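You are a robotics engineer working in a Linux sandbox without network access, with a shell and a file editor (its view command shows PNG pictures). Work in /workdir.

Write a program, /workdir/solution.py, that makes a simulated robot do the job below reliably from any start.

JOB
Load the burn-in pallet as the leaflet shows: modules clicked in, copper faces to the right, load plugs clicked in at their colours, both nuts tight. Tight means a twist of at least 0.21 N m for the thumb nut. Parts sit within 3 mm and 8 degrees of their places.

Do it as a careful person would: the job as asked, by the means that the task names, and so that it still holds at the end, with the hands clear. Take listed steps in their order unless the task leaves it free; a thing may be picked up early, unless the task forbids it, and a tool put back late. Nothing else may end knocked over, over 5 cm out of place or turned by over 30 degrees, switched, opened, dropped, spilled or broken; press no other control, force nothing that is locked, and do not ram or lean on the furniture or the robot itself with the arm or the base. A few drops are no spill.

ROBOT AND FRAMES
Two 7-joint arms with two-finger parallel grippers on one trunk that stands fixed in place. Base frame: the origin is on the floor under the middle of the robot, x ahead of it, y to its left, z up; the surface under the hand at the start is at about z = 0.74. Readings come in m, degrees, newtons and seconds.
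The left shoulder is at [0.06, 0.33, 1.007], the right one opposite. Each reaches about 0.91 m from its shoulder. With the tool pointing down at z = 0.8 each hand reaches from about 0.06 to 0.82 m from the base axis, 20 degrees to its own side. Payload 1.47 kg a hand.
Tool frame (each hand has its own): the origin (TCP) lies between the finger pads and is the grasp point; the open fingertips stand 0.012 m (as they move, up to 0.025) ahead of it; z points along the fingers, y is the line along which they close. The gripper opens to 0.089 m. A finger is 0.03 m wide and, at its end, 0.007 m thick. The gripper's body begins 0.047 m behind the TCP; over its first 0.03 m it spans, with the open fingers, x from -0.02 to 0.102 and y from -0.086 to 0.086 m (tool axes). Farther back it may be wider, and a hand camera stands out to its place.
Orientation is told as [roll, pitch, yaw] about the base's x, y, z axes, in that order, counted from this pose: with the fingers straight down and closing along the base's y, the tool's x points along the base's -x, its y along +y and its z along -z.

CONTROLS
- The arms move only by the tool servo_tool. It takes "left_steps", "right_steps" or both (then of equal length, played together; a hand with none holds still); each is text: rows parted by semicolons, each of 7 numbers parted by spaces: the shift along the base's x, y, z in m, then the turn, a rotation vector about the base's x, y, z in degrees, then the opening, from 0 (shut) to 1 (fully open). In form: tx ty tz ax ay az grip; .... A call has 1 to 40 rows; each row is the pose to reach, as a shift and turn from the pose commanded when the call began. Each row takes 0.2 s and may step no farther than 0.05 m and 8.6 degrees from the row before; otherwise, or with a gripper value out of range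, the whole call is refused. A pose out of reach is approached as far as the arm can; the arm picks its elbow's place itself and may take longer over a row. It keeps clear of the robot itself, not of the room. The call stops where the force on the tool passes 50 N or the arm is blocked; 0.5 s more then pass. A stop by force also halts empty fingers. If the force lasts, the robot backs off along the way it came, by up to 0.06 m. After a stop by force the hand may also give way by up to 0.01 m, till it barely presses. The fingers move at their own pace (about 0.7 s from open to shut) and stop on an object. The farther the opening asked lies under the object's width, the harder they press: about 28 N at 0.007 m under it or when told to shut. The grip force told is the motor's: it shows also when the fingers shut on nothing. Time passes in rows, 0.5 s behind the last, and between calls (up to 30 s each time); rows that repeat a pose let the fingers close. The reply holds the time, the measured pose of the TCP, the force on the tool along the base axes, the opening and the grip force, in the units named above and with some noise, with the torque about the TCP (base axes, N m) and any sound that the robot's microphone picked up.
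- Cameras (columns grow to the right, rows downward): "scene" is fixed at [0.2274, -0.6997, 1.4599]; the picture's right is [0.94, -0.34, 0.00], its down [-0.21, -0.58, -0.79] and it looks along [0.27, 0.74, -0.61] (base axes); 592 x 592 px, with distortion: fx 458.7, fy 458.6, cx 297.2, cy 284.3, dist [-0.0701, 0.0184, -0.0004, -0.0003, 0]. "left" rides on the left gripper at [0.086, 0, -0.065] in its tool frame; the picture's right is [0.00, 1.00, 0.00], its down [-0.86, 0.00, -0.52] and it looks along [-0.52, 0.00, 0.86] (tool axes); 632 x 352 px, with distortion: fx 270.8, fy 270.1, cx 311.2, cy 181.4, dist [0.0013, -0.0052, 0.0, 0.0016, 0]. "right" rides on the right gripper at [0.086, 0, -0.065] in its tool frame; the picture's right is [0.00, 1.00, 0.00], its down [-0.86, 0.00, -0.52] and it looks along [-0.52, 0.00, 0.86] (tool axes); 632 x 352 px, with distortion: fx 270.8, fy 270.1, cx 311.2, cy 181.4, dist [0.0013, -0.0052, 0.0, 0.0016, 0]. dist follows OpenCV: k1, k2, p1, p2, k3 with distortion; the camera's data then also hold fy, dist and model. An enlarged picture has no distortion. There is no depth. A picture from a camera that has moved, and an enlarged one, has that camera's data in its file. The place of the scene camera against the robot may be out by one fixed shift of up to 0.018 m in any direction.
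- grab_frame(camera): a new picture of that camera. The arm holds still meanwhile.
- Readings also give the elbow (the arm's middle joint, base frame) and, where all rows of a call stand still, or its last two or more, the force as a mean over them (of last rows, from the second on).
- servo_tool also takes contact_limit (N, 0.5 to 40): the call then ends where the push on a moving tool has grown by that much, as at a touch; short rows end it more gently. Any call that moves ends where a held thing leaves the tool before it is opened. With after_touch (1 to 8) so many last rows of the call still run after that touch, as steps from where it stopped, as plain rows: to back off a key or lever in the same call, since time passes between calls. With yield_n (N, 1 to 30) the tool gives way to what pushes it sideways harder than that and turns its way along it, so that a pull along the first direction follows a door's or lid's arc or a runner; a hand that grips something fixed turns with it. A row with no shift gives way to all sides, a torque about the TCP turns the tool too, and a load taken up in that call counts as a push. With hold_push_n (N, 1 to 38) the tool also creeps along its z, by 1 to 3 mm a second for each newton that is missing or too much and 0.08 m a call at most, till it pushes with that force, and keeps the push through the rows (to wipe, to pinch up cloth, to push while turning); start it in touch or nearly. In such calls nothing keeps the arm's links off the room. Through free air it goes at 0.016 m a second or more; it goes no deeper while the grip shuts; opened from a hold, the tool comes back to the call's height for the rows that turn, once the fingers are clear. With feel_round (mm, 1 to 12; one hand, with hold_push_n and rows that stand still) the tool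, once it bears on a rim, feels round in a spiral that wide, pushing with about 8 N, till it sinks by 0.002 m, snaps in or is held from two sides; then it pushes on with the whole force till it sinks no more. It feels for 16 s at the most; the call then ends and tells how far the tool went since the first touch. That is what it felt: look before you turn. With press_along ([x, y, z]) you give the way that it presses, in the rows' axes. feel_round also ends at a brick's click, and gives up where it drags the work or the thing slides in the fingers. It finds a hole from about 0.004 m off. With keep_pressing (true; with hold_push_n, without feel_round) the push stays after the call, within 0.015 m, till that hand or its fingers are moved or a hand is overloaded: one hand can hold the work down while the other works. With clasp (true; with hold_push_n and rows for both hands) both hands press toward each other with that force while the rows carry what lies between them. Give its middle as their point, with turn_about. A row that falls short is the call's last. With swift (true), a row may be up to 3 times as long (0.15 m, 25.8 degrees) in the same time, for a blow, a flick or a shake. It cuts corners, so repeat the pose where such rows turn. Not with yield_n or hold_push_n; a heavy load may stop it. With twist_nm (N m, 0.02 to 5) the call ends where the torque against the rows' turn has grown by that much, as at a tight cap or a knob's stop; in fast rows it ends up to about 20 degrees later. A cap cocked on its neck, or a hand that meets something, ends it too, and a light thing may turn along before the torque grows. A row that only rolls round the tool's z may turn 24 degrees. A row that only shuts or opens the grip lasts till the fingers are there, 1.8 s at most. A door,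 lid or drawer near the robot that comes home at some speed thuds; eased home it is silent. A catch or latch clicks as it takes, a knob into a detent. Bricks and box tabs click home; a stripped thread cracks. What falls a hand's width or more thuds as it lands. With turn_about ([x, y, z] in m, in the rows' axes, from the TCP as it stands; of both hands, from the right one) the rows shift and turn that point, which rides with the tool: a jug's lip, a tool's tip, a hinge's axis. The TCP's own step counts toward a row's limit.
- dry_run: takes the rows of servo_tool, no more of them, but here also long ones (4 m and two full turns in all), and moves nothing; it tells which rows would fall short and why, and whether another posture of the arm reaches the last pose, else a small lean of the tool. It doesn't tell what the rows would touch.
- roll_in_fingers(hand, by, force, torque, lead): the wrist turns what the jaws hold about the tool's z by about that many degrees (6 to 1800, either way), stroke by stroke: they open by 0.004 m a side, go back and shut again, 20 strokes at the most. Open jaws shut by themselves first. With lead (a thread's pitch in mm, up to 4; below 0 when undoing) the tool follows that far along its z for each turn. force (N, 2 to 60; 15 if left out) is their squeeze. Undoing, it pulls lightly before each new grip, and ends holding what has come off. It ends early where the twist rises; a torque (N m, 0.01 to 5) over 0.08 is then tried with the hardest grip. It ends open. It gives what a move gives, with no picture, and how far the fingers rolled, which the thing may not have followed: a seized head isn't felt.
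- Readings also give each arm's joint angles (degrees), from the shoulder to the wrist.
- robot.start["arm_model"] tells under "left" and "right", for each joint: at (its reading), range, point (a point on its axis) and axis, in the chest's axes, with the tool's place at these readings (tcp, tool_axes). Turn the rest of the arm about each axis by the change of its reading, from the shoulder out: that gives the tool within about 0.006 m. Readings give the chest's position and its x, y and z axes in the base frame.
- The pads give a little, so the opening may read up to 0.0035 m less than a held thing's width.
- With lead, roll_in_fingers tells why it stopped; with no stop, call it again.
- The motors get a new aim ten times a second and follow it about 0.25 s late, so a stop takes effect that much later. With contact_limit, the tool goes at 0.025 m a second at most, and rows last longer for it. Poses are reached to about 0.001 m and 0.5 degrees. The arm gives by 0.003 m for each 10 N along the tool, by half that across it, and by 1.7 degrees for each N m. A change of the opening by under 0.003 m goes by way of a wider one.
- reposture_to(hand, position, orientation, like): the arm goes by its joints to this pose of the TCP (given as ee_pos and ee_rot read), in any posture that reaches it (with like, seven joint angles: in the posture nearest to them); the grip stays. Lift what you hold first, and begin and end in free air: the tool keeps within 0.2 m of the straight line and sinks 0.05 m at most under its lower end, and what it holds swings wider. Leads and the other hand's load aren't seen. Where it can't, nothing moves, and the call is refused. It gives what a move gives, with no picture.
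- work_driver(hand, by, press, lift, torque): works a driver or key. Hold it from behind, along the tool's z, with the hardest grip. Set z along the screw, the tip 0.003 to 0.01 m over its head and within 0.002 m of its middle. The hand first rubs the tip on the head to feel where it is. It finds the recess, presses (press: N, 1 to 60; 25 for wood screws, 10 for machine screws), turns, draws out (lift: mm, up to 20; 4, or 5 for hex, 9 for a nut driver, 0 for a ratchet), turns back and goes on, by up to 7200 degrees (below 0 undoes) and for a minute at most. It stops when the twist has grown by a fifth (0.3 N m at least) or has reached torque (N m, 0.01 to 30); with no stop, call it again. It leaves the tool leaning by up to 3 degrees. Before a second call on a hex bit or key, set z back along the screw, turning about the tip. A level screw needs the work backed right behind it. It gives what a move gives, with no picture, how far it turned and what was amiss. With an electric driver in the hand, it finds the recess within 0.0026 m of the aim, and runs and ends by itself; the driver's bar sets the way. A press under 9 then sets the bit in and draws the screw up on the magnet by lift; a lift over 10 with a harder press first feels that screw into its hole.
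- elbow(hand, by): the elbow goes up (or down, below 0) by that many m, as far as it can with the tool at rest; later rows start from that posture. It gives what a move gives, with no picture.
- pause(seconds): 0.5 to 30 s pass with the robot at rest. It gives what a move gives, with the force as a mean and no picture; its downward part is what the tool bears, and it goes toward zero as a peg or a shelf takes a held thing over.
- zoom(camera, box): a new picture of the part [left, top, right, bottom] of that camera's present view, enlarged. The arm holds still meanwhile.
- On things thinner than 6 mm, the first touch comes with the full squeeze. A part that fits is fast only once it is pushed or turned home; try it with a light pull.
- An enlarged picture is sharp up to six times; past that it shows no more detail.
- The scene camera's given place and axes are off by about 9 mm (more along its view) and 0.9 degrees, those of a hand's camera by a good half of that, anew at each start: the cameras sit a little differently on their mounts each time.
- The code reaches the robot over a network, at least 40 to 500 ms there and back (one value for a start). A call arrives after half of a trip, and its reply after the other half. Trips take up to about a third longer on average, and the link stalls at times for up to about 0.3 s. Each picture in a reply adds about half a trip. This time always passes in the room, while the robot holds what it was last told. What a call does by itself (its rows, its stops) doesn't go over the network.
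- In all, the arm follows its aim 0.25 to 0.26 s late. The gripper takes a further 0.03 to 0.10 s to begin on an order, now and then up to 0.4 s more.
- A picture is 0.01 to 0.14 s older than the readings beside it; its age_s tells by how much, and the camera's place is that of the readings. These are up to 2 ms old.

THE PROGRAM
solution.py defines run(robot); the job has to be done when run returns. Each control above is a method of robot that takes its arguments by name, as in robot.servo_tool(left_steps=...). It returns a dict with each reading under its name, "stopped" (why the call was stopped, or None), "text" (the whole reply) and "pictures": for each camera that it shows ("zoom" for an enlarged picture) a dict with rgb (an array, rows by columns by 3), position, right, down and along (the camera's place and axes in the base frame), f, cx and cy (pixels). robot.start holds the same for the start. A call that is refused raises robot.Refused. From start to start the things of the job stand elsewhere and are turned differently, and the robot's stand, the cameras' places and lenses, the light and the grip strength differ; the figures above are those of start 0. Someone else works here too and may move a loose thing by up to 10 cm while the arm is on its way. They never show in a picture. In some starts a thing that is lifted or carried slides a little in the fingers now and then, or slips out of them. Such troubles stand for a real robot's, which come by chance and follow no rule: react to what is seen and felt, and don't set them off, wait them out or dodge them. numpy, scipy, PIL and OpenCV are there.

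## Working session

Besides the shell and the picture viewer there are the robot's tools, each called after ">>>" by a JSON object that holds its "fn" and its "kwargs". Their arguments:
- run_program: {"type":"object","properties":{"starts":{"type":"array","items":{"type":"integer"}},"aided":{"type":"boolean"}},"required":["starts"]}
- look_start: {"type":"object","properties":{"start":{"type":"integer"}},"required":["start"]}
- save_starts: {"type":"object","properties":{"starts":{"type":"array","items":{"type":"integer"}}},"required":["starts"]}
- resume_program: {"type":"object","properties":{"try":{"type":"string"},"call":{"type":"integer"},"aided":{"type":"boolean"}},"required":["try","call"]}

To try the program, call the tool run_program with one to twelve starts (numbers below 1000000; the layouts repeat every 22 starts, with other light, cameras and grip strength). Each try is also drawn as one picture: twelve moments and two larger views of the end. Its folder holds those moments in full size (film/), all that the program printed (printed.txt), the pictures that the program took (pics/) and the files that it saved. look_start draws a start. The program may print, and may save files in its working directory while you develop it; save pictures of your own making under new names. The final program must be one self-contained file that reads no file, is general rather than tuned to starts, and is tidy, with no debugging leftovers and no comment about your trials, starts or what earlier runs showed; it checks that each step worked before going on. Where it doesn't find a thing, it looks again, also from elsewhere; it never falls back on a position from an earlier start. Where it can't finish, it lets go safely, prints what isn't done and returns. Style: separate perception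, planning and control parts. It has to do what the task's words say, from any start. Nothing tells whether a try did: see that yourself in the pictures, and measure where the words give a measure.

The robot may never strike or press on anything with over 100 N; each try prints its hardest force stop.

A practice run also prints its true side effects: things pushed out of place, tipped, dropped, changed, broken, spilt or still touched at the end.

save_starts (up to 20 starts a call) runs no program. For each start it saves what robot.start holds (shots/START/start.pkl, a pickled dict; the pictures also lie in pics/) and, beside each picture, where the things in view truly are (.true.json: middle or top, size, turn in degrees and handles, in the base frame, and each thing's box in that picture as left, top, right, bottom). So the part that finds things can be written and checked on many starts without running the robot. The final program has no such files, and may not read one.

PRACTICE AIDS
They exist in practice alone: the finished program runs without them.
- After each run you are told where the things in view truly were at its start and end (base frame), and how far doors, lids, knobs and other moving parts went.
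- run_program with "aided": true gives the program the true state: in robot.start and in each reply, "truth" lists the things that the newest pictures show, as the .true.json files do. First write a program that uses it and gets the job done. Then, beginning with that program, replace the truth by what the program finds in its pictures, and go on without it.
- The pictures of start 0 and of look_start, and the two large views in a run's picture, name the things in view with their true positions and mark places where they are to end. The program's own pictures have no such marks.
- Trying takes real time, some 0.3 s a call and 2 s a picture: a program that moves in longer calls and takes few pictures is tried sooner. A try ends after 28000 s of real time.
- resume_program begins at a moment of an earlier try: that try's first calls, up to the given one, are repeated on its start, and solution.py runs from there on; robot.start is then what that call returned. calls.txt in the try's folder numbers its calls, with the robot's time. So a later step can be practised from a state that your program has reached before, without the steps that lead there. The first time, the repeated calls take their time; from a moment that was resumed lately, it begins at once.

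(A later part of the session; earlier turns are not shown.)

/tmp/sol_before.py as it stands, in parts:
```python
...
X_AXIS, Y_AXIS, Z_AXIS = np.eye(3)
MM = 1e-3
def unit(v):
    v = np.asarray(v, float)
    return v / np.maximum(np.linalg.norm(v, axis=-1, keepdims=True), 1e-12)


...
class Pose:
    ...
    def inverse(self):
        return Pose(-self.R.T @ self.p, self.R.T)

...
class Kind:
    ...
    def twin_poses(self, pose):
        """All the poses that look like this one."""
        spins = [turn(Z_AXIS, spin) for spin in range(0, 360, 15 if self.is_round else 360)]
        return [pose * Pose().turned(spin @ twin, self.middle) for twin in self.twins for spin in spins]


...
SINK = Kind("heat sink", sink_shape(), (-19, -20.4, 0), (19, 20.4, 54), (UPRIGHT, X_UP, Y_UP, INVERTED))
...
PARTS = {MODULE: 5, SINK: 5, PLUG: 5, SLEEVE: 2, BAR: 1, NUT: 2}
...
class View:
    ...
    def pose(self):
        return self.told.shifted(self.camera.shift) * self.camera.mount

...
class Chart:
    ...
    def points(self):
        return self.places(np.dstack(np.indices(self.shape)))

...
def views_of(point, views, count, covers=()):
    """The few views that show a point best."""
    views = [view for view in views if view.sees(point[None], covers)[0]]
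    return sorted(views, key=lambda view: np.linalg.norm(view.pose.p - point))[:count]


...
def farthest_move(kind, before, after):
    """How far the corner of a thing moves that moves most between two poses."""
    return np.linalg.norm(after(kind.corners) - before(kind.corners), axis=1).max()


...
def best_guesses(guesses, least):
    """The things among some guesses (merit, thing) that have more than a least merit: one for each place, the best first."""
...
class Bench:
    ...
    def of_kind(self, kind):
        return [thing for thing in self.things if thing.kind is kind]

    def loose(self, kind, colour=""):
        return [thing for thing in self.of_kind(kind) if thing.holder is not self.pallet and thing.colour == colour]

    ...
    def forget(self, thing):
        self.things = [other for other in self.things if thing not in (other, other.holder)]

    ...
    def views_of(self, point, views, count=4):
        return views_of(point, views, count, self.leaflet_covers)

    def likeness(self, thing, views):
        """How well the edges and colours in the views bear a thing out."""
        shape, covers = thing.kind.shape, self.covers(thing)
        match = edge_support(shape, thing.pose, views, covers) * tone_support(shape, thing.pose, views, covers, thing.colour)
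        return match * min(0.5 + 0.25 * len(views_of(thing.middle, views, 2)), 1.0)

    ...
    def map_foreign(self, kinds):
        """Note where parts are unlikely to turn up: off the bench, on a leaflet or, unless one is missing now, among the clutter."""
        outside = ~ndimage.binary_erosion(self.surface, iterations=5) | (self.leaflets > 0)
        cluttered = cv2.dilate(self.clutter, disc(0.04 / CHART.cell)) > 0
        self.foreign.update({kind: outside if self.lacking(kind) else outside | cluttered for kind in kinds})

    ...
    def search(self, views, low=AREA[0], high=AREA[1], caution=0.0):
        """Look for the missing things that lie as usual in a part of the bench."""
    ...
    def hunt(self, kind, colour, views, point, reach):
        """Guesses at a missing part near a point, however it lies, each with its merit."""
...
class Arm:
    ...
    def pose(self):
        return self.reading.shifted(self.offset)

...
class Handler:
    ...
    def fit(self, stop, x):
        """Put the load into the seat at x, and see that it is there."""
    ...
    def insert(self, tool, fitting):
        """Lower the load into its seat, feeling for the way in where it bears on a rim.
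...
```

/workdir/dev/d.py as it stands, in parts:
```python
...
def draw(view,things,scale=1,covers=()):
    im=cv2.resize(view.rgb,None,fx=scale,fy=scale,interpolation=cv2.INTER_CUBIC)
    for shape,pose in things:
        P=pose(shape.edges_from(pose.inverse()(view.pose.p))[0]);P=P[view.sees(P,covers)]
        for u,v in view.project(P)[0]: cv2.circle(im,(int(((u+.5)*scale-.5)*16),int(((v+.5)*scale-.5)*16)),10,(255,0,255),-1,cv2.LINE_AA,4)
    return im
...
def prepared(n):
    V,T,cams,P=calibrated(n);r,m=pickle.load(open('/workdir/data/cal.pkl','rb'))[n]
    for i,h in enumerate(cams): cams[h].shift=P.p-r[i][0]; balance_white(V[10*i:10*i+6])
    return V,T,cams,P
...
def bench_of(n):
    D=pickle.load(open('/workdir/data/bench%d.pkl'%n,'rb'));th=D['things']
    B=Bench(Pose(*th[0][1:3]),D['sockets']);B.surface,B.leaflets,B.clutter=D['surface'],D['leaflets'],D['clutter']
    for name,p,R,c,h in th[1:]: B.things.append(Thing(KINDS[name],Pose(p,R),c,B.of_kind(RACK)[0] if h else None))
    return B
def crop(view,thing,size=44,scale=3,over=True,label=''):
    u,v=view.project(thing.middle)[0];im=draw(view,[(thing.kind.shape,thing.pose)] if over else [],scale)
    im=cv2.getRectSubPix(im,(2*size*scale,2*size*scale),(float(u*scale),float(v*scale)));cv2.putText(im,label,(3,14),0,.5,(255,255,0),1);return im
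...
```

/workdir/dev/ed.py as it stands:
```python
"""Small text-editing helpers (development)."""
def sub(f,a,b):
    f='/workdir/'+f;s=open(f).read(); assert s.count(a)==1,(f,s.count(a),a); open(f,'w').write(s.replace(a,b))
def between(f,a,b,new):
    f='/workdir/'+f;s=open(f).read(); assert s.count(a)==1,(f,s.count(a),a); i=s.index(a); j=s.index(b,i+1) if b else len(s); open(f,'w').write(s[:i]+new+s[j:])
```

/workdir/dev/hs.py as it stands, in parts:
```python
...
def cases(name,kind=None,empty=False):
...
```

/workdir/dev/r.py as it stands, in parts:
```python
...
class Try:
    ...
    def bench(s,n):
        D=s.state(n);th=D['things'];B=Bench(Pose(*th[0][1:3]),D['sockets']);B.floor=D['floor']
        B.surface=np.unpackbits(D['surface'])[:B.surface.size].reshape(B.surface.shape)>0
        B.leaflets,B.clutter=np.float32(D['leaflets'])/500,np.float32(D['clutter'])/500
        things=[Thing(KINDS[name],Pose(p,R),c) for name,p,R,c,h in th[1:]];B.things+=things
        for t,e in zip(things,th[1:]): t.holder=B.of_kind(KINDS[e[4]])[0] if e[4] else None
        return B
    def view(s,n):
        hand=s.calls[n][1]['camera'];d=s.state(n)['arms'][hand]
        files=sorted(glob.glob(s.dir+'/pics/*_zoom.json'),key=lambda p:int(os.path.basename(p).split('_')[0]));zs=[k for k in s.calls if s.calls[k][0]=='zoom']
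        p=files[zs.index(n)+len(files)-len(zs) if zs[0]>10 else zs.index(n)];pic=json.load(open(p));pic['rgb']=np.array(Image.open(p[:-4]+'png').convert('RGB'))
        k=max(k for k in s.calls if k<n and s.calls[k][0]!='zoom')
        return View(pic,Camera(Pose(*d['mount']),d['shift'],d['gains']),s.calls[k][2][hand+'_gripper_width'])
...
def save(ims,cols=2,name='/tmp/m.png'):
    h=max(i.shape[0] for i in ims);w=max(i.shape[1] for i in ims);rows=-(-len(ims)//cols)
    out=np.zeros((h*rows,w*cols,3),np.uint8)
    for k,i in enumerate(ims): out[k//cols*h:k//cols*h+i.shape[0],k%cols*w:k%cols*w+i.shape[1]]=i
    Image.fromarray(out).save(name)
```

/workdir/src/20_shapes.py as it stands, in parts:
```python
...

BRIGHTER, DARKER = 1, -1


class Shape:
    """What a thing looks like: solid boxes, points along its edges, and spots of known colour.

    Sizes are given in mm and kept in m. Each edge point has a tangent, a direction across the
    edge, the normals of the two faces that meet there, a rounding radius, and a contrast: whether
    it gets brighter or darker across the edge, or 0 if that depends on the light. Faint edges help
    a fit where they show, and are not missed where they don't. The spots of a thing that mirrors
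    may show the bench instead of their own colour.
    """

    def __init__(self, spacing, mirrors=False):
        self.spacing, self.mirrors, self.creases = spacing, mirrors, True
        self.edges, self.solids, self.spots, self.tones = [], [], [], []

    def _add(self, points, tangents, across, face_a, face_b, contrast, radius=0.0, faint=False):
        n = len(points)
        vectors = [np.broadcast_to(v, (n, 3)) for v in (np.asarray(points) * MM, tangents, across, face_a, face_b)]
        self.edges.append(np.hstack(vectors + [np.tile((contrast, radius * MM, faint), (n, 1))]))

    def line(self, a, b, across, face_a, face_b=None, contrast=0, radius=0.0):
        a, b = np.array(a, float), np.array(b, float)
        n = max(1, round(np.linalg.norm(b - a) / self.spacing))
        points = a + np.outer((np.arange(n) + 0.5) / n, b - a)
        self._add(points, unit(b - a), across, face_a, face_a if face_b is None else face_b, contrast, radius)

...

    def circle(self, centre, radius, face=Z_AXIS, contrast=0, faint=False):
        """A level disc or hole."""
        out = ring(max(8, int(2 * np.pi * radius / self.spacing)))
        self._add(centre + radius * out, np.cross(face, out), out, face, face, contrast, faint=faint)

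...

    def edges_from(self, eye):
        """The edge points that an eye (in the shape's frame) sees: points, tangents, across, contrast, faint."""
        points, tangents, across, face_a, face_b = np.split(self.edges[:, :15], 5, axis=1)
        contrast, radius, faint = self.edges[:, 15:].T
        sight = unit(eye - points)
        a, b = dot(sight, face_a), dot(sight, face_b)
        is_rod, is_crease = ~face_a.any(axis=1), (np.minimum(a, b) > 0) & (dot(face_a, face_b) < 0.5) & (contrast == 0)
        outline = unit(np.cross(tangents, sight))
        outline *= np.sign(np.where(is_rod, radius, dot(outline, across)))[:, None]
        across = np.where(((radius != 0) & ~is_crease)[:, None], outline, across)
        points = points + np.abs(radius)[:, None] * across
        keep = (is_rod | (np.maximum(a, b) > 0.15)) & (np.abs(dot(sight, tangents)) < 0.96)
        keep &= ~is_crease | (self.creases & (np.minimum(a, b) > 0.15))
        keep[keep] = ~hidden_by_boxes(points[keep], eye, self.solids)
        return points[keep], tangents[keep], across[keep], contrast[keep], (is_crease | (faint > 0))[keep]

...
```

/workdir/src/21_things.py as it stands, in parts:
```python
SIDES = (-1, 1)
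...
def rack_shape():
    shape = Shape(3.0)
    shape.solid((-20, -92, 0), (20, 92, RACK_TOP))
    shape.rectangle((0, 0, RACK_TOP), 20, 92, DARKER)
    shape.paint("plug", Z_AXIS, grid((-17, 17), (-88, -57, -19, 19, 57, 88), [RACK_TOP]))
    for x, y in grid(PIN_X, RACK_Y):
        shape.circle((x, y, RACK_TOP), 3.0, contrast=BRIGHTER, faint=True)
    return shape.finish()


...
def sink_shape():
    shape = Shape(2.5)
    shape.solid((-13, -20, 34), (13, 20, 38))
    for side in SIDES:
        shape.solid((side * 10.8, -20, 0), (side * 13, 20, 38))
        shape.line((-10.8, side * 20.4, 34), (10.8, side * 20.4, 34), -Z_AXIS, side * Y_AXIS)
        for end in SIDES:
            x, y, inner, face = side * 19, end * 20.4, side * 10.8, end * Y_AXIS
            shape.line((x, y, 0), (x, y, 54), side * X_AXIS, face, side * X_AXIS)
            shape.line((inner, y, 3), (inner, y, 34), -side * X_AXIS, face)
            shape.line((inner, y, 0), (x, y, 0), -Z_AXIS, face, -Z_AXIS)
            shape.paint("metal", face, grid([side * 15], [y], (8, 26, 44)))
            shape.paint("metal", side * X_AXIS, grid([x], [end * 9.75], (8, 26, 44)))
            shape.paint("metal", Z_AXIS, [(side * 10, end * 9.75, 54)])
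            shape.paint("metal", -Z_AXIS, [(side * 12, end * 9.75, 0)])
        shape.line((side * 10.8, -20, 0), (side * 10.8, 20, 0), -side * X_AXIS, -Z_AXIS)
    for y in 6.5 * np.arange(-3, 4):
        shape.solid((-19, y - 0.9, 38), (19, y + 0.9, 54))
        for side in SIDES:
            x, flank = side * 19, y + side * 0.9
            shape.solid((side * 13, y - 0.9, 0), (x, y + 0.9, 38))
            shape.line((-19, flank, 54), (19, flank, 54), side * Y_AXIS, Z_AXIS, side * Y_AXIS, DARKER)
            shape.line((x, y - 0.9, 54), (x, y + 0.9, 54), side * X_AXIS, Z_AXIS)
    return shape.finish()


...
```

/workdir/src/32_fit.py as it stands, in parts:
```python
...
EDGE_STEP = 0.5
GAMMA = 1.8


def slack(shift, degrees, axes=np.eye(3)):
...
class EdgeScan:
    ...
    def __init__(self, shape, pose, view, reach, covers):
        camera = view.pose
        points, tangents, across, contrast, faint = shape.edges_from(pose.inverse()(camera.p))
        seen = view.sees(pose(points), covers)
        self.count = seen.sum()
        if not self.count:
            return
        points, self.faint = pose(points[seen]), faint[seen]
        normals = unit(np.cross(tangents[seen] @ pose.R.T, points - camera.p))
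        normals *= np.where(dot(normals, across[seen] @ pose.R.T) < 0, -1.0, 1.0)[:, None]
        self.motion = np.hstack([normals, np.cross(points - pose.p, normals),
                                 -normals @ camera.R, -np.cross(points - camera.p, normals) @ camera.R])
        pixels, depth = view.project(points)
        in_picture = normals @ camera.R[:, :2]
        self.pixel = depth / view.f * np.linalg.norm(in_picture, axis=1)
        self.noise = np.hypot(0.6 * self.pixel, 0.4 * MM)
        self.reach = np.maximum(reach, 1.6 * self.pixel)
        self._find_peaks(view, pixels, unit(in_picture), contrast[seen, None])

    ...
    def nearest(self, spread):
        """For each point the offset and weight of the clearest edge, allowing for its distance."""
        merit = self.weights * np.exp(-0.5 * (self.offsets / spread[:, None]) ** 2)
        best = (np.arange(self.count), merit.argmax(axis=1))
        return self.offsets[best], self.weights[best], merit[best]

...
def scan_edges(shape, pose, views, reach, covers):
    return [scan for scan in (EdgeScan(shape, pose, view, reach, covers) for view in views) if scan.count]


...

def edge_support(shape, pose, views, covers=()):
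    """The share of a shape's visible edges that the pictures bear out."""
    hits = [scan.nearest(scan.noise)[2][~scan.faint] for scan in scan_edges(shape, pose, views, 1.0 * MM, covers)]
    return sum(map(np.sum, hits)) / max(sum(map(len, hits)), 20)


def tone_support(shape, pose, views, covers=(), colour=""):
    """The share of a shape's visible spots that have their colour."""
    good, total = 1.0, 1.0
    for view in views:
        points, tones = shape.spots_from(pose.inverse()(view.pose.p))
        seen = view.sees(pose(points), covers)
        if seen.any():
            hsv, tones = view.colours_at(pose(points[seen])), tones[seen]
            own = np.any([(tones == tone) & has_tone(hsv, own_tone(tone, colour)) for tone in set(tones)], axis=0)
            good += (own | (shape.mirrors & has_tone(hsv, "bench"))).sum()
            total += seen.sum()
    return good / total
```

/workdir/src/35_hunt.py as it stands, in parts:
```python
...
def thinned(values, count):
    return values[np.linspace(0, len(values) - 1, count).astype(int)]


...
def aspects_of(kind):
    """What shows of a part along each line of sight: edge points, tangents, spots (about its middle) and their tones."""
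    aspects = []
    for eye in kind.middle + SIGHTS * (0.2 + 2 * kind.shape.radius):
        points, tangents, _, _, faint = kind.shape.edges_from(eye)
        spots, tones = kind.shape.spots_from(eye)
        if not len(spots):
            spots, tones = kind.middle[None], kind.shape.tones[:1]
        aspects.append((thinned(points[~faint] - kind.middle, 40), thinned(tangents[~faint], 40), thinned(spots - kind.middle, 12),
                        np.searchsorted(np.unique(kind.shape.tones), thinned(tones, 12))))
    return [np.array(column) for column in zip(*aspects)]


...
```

```bash
cd /workdir && python3 - <<'E'
import sys; sys.path.insert(0,'dev')
from ed import *
f='src/20_shapes.py'
sub(f,'BRIGHTER, DARKER = 1, -1\n','BRIGHTER, DARKER = 1, -1\nOUTLINE, FAINT, RIB = range(3)\n')
sub(f,'''    a fit where they show, and are not missed where they don't. The spots of a thing that mirrors
    may show the bench instead of their own colour.
''','''    a fit where they show, and are not missed where they don't. Ribs show only on a face that is
    turned up to the light. The spots of a thing that mirrors may show the bench instead of their own colour.
''')
sub(f,'contrast, radius=0.0, faint=False):','contrast, radius=0.0, role=OUTLINE):')
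sub(f,'(contrast, radius * MM, faint)','(contrast, radius * MM, role)')
sub(f,'face_b=None, contrast=0, radius=0.0):','face_b=None, contrast=0, radius=0.0, role=OUTLINE):')
sub(f,'else face_b, contrast, radius)','else face_b, contrast, radius, role)')
sub(f,'contrast=0, faint=False):','contrast=0, role=OUTLINE):')
sub(f,'contrast, faint=faint)','contrast, role=role)')
sub(f,'''    def edges_from(self, eye):
        """The edge points that an eye (in the shape's frame) sees: points, tangents, across, contrast, faint."""''','''    def edges_from(self, eye, up=Z_AXIS):
        """The edge points that an eye (in the shape's frame) sees: points, tangents, across, contrast, roles."""''')
sub(f,'contrast, radius, faint = self','contrast, radius, roles = self')
sub(f,'''        keep[keep] = ~hidden''','''        keep &= (roles != RIB) | (face_a @ up > 0.5)
        keep[keep] = ~hidden''')
sub(f,'(is_crease | (faint > 0))[keep]','np.where(is_crease, FAINT, roles)[keep]')
f='src/21_things.py'
sub(f,'contrast=BRIGHTER, faint=True','contrast=BRIGHTER, role=FAINT')
sub(f,'BRIGHTER, faint=True','BRIGHTER, FAINT')
sub(f,'''-Z_AXIS, side * Y_AXIS)
        for end''','''-Z_AXIS, side * Y_AXIS)
        shape.line((-19, side * 20.4, 54), (19, side * 20.4, 54), Z_AXIS, side * Y_AXIS)
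        for end''')
sub(f,'''side * Y_AXIS, Z_AXIS, side * Y_AXIS, DARKER)
            shape.line((x, y - 0.9, 54), (x, y + 0.9, 54), side * X_AXIS, Z_AXIS)
''','''side * Y_AXIS, Z_AXIS, side * Y_AXIS, DARKER, role=RIB)
            shape.line((x, y - 0.9, 54), (x, y + 0.9, 54), side * X_AXIS, Z_AXIS)
            for end in SIDES:
                shape.line((end * 19, flank, 0), (end * 19, flank, 54), side * Y_AXIS, end * X_AXIS, contrast=DARKER, role=RIB)
''')
f='src/32_fit.py'
sub(f,'contrast, faint = shape.edges_from(pose.inverse()(camera.p))','contrast, roles = shape.edges_from(pose.inverse()(camera.p), pose.R[2])')
sub(f,'points, self.faint = pose(points[seen]), faint[seen]','points, self.roles = pose(points[seen]), roles[seen]')
between(f,'def edge_support','def tone_support','''def edge_support(shape, pose, views, covers=()):
    """The share of a shape's visible edges that the pictures bear out. Ribs cannot make up for an outline that does not fit."""
    scans = scan_edges(shape, pose, views, 1.0 * MM, covers)
    hits, roles = np.hstack([np.zeros((2, 0))] + [(scan.nearest(scan.noise)[2], scan.roles) for scan in scans])
    clear, outline = hits[roles != FAINT], hits[roles == OUTLINE]
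    return min(clear.sum() / max(len(clear), FEW_POINTS), (outline.sum() + FEW_POINTS) / (len(outline) + FEW_POINTS))


''')
sub(f,'GAMMA = 1.8\n','GAMMA = 1.8\nFEW_POINTS = 20\n')
f='src/35_hunt.py'
sub(f,'''        points, tangents, _, _, faint = kind.shape.edges_from(eye)
''','''        points, tangents, _, _, roles = kind.shape.edges_from(eye, unit(eye - kind.middle))
        clear = (roles == OUTLINE) | ((roles == RIB) & (np.arange(len(roles)) % 4 == 0))
''')
sub(f,'thinned(points[~faint] - kind.middle, 40), thinned(tangents[~faint], 40)','thinned(points[clear] - kind.middle, 40), thinned(tangents[clear], 40)')
sub('dev/d.py','shape.edges_from(pose.inverse()(view.pose.p))','shape.edges_from(pose.inverse()(view.pose.p),pose.R[2])')
E
cd dev; OMP_NUM_THREADS=1 python3 -u hs.py 031_start9903
```

```text
031_start9903 167 0.17 tilt  90 z788 true 0.87 false 0.55 OK  [33.  4. 52.] [-0.1 -1.  -0. ]
031_start9903 175 0.04 tilt  90 z788 true 0.86 false 0.69 OK  [ 0.  9. -0.] [ 1.  -0.2  0. ]
031_start9903 188 0.17 tilt  90 z788 true 0.83 false 0.50 OK  [25.  4. 33.] [-0.4  0.9 -0.1]
031_start9903 199 0.04 tilt  90 z788 true 0.83 false 0.67 OK  [ 1.  5. -0.] [-1.   0.1  0. ]
031_start9903 223 0.17 tilt  90 z788 true 0.83 false 0.54 OK  [-3.  4.  5.] [ 0.9 -0.4  0. ]
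031_start9903 234 0.04 tilt  90 z788 true 0.83 false 0.53 OK  [28.  8. 28.] [-0.5  0.9 -0. ]
031_start9903 252 0.17 tilt  90 z788 true 0.87 false 0.67 OK  [ 1.  8. -0.] [-1.   0.1  0. ]
031_start9903 260 0.04 tilt  90 z788 true 0.84 false 0.69 OK  [ 1.  6. -0.] [ 1.  -0.1 -0. ]
031_start9903 274 0.17 tilt  90 z788 true 0.76 false 0.57 OK  [ 0.  5. -0.] [1.  0.1 0. ]
031_start9903 280 0.04 tilt  90 z788 true 0.78 false 0.55 OK  [ 1.  9. -0.] [-1.   0.1 -0. ]
031_start9903 302 0.17 tilt  90 z788 true 0.79 false 0.56 OK  [23.  1. 29.] [-0.   1.  -0.1]
031_start9903 313 0.04 tilt  90 z788 true 0.81 false 0.65 OK  [ 0.  7. -0.] [-1.   0.1  0. ]
031_start9903 330 0.17 tilt  90 z788 true 0.78 false 0.61 OK  [ 1.  5. -0.] [ 1.  -0.1  0. ]
031_start9903 337 0.04 tilt  90 z788 true 0.77 false 0.59 OK  [ 1.  4. -0.] [1.  0.1 0. ]
031_start9903 351 0.17 tilt  90 z788 true 0.81 false 0.66 OK  [ 1.  5. -1.] [-1.   0.1  0. ]
031_start9903 362 0.04 tilt  90 z788 true 0.84 false 0.54 OK  [ 1.  8. -1.] [1.  0.1 0. ]
031_start9903 405 0.1 tilt  90 z788 true 0.71 false 0.45 OK  [12.  2. -2.] [ 1.  -0.2  0. ]
031_start9903 441 0.04 tilt  90 z788 true 0.72 false 0.51 OK  [ 3.  0. -3.] [-0.9  0.3  0. ]
031_start9903 476 0.17 tilt  90 z788 true 0.83 false 0.53 OK  [0. 6. 0.] [-0.9  0.1  0.3]
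031_start9903 487 0.04 tilt  90 z788 true 0.85 false 0.40 OK  [32.  8. 46.] [ 1.  -0.2  0. ]
031_start9903 495 0.17 tilt  90 z788 true 0.69 false 0.42 OK  [3. 5. 4.] [-1.  -0.1 -0.2]
031_start9903 553 0.1 tilt  90 z788 true 0.71 false 0.41 OK  [3. 8. 7.] [0.7 0.2 0.7]
031_start9903 595 0.04 tilt  90 z788 true 0.78 false 0.63 OK  [ 1.  5. -0.] [-1.   0.1  0. ]
```

```bash
cd /workdir/dev && cat > a3.py <<'E'
from hs import *
def show(r,c,ref):
    o=[]
    for sgn in (1,-1):
        o.append(max([m for m,x in r if np.linalg.norm(x.middle-c)<.004 and sgn*x.pose.R[:,2]@ref>.7],default=0))
    return 'true %.2f flipped %.2f other %.2f'%(*o,max([m for m,x in r if np.linalg.norm(x.middle-c)>.004 or abs(x.pose.R[:,2]@ref)<.7],default=0))
for n,B,V,p,reach,t in cases('031_start9903'):
    print(n,show(B.hunt(SINK,'',V,p,reach),t['centre'],Y_AXIS),flush=True)
T=Try('031_start9903');zs=[k for k in T.calls if T.calls[k][0]=='zoom' and k>624]
B=T.bench(620);B.forget(B.loose(SINK)[0]);B.map_foreign(PARTS)
for i in range(0,28,4):
    V=[T.view(n) for n in zs[i:i+3]];c=np.array([.451,-.180,.759]);r=B.hunt(SINK,'',V,c,.17);b=best_guesses(r,0)[0]
    print(zs[i:i+3],show(r,c,np.array([.87,.5,0])),b.pose.R[:,2],flush=True)
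save([crop(v,b,50,3) for v in V],3)
E
cat > a4.py <<'E'
from r import *
for n in range(20):
    V,T,cams,P=prepared(n);S=V[:6]+V[10:16];B=bench_of(n);old=B.of_kind(SINK)
    for t in old: B.forget(t)
    t0=time.time();B.search(S);new=B.of_kind(SINK)
    print(n,len(old),len(new),' '.join('%.2f/%.1f'%(B.likeness(t,B.views_of(t.middle,S)),1e3*min(farthest_move(SINK,q,t.pose) for o in old for q in SINK.twin_poses(o.pose))) for t in new),'%.1fs'%(time.time()-t0),flush=True)
E
export OMP_NUM_THREADS=1; (python3 -u a3.py > /tmp/a3.txt 2>&1 & python3 -u a4.py > /tmp/a4.txt 2>&1; wait); cat /tmp/a3.txt /tmp/a4.txt
```

```text
167 true 0.87 flipped 0.00 other 0.55
175 true 0.86 flipped 0.00 other 0.69
188 true 0.83 flipped 0.00 other 0.50
199 true 0.83 flipped 0.00 other 0.67
223 true 0.83 flipped 0.00 other 0.54
234 true 0.83 flipped 0.00 other 0.53
252 true 0.87 flipped 0.00 other 0.67
260 true 0.84 flipped 0.00 other 0.69
274 true 0.76 flipped 0.00 other 0.57
280 true 0.78 flipped 0.00 other 0.55
302 true 0.79 flipped 0.00 other 0.56
313 true 0.81 flipped 0.00 other 0.65
330 true 0.78 flipped 0.00 other 0.61
337 true 0.77 flipped 0.59 other 0.55
351 true 0.81 flipped 0.00 other 0.66
362 true 0.84 flipped 0.62 other 0.54
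405 true 0.71 flipped 0.00 other 0.45
441 true 0.72 flipped 0.00 other 0.51
476 true 0.83 flipped 0.00 other 0.53
487 true 0.85 flipped 0.00 other 0.40
495 true 0.69 flipped 0.00 other 0.42
553 true 0.71 flipped 0.00 other 0.41
595 true 0.78 flipped 0.00 other 0.63
[627, 629, 631] true 0.00 flipped 0.00 other 0.96 [-0.5034  0.8641  0.    ]
[638, 640, 642] true 0.00 flipped 0.00 other 0.93 [-0.5023  0.8647  0.    ]
[651, 653, 655] true 0.00 flipped 0.00 other 1.00 [-0.5028  0.8644  0.    ]
[662, 665, 667] true 0.00 flipped 0.00 other 0.92 [-0.5033  0.8641  0.    ]
[676, 678, 680] true 0.00 flipped 0.00 other 0.88 [-0.5024  0.8646  0.    ]
[686, 688, 690] true 0.00 flipped 0.00 other 0.91 [-0.5034  0.864   0.    ]
[699, 701, 703] true 0.00 flipped 0.00 other 0.90 [-0.5025  0.8646  0.    ]
0 5 5 0.78/0.0 0.78/0.1 0.74/0.1 0.71/0.1 0.70/0.0 5.8s
1 5 5 0.79/0.1 0.77/0.1 0.74/0.1 0.70/0.1 0.67/0.1 4.3s
2 5 5 0.86/0.0 0.86/0.0 0.84/0.0 0.70/0.0 0.68/0.0 4.2s
3 5 5 0.81/0.0 0.75/0.0 0.71/0.0 0.70/0.1 0.63/0.0 4.5s
4 5 5 0.83/0.0 0.80/0.0 0.78/0.0 0.75/0.0 0.70/0.0 6.8s
5 5 5 0.86/0.0 0.84/0.0 0.77/0.0 0.75/0.0 0.73/0.0 6.5s
6 5 5 0.78/0.0 0.76/0.0 0.76/0.1 0.73/0.1 0.68/0.0 4.8s
7 5 5 0.79/0.1 0.79/0.1 0.71/0.1 0.62/2.0 0.60/0.1 5.8s
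8 5 5 0.83/0.0 0.78/0.0 0.75/0.0 0.75/0.0 0.74/0.0 6.2s
9 5 5 0.84/0.0 0.83/0.1 0.79/0.0 0.73/0.0 0.65/0.0 5.3s
10 5 5 0.71/0.0 0.70/0.0 0.69/0.0 0.68/0.0 0.67/0.0 5.7s
11 5 5 0.84/0.0 0.82/0.0 0.80/0.0 0.78/0.0 0.72/0.0 4.5s
12 5 5 0.84/0.0 0.83/0.0 0.77/0.1 0.73/0.0 0.68/0.0 5.2s
13 4 4 0.80/0.0 0.79/0.0 0.74/0.1 0.74/0.0 6.6s
14 5 5 0.82/0.1 0.81/0.0 0.77/0.0 0.77/0.0 0.66/0.0 6.4s
15 5 5 0.78/0.1 0.73/0.2 0.71/0.1 0.66/0.1 0.56/0.4 6.1s
16 5 5 0.79/0.1 0.77/0.1 0.73/0.0 0.69/0.0 0.67/0.0 5.9s
17 5 5 0.86/0.0 0.82/0.0 0.81/0.0 0.72/0.0 0.70/0.0 6.0s
18 5 5 0.85/0.0 0.83/0.0 0.81/0.0 0.79/0.0 0.65/0.0 7.4s
19 5 5 0.76/0.1 0.74/0.1 0.70/0.0 0.68/0.0 0.60/0.1 5.2s
```

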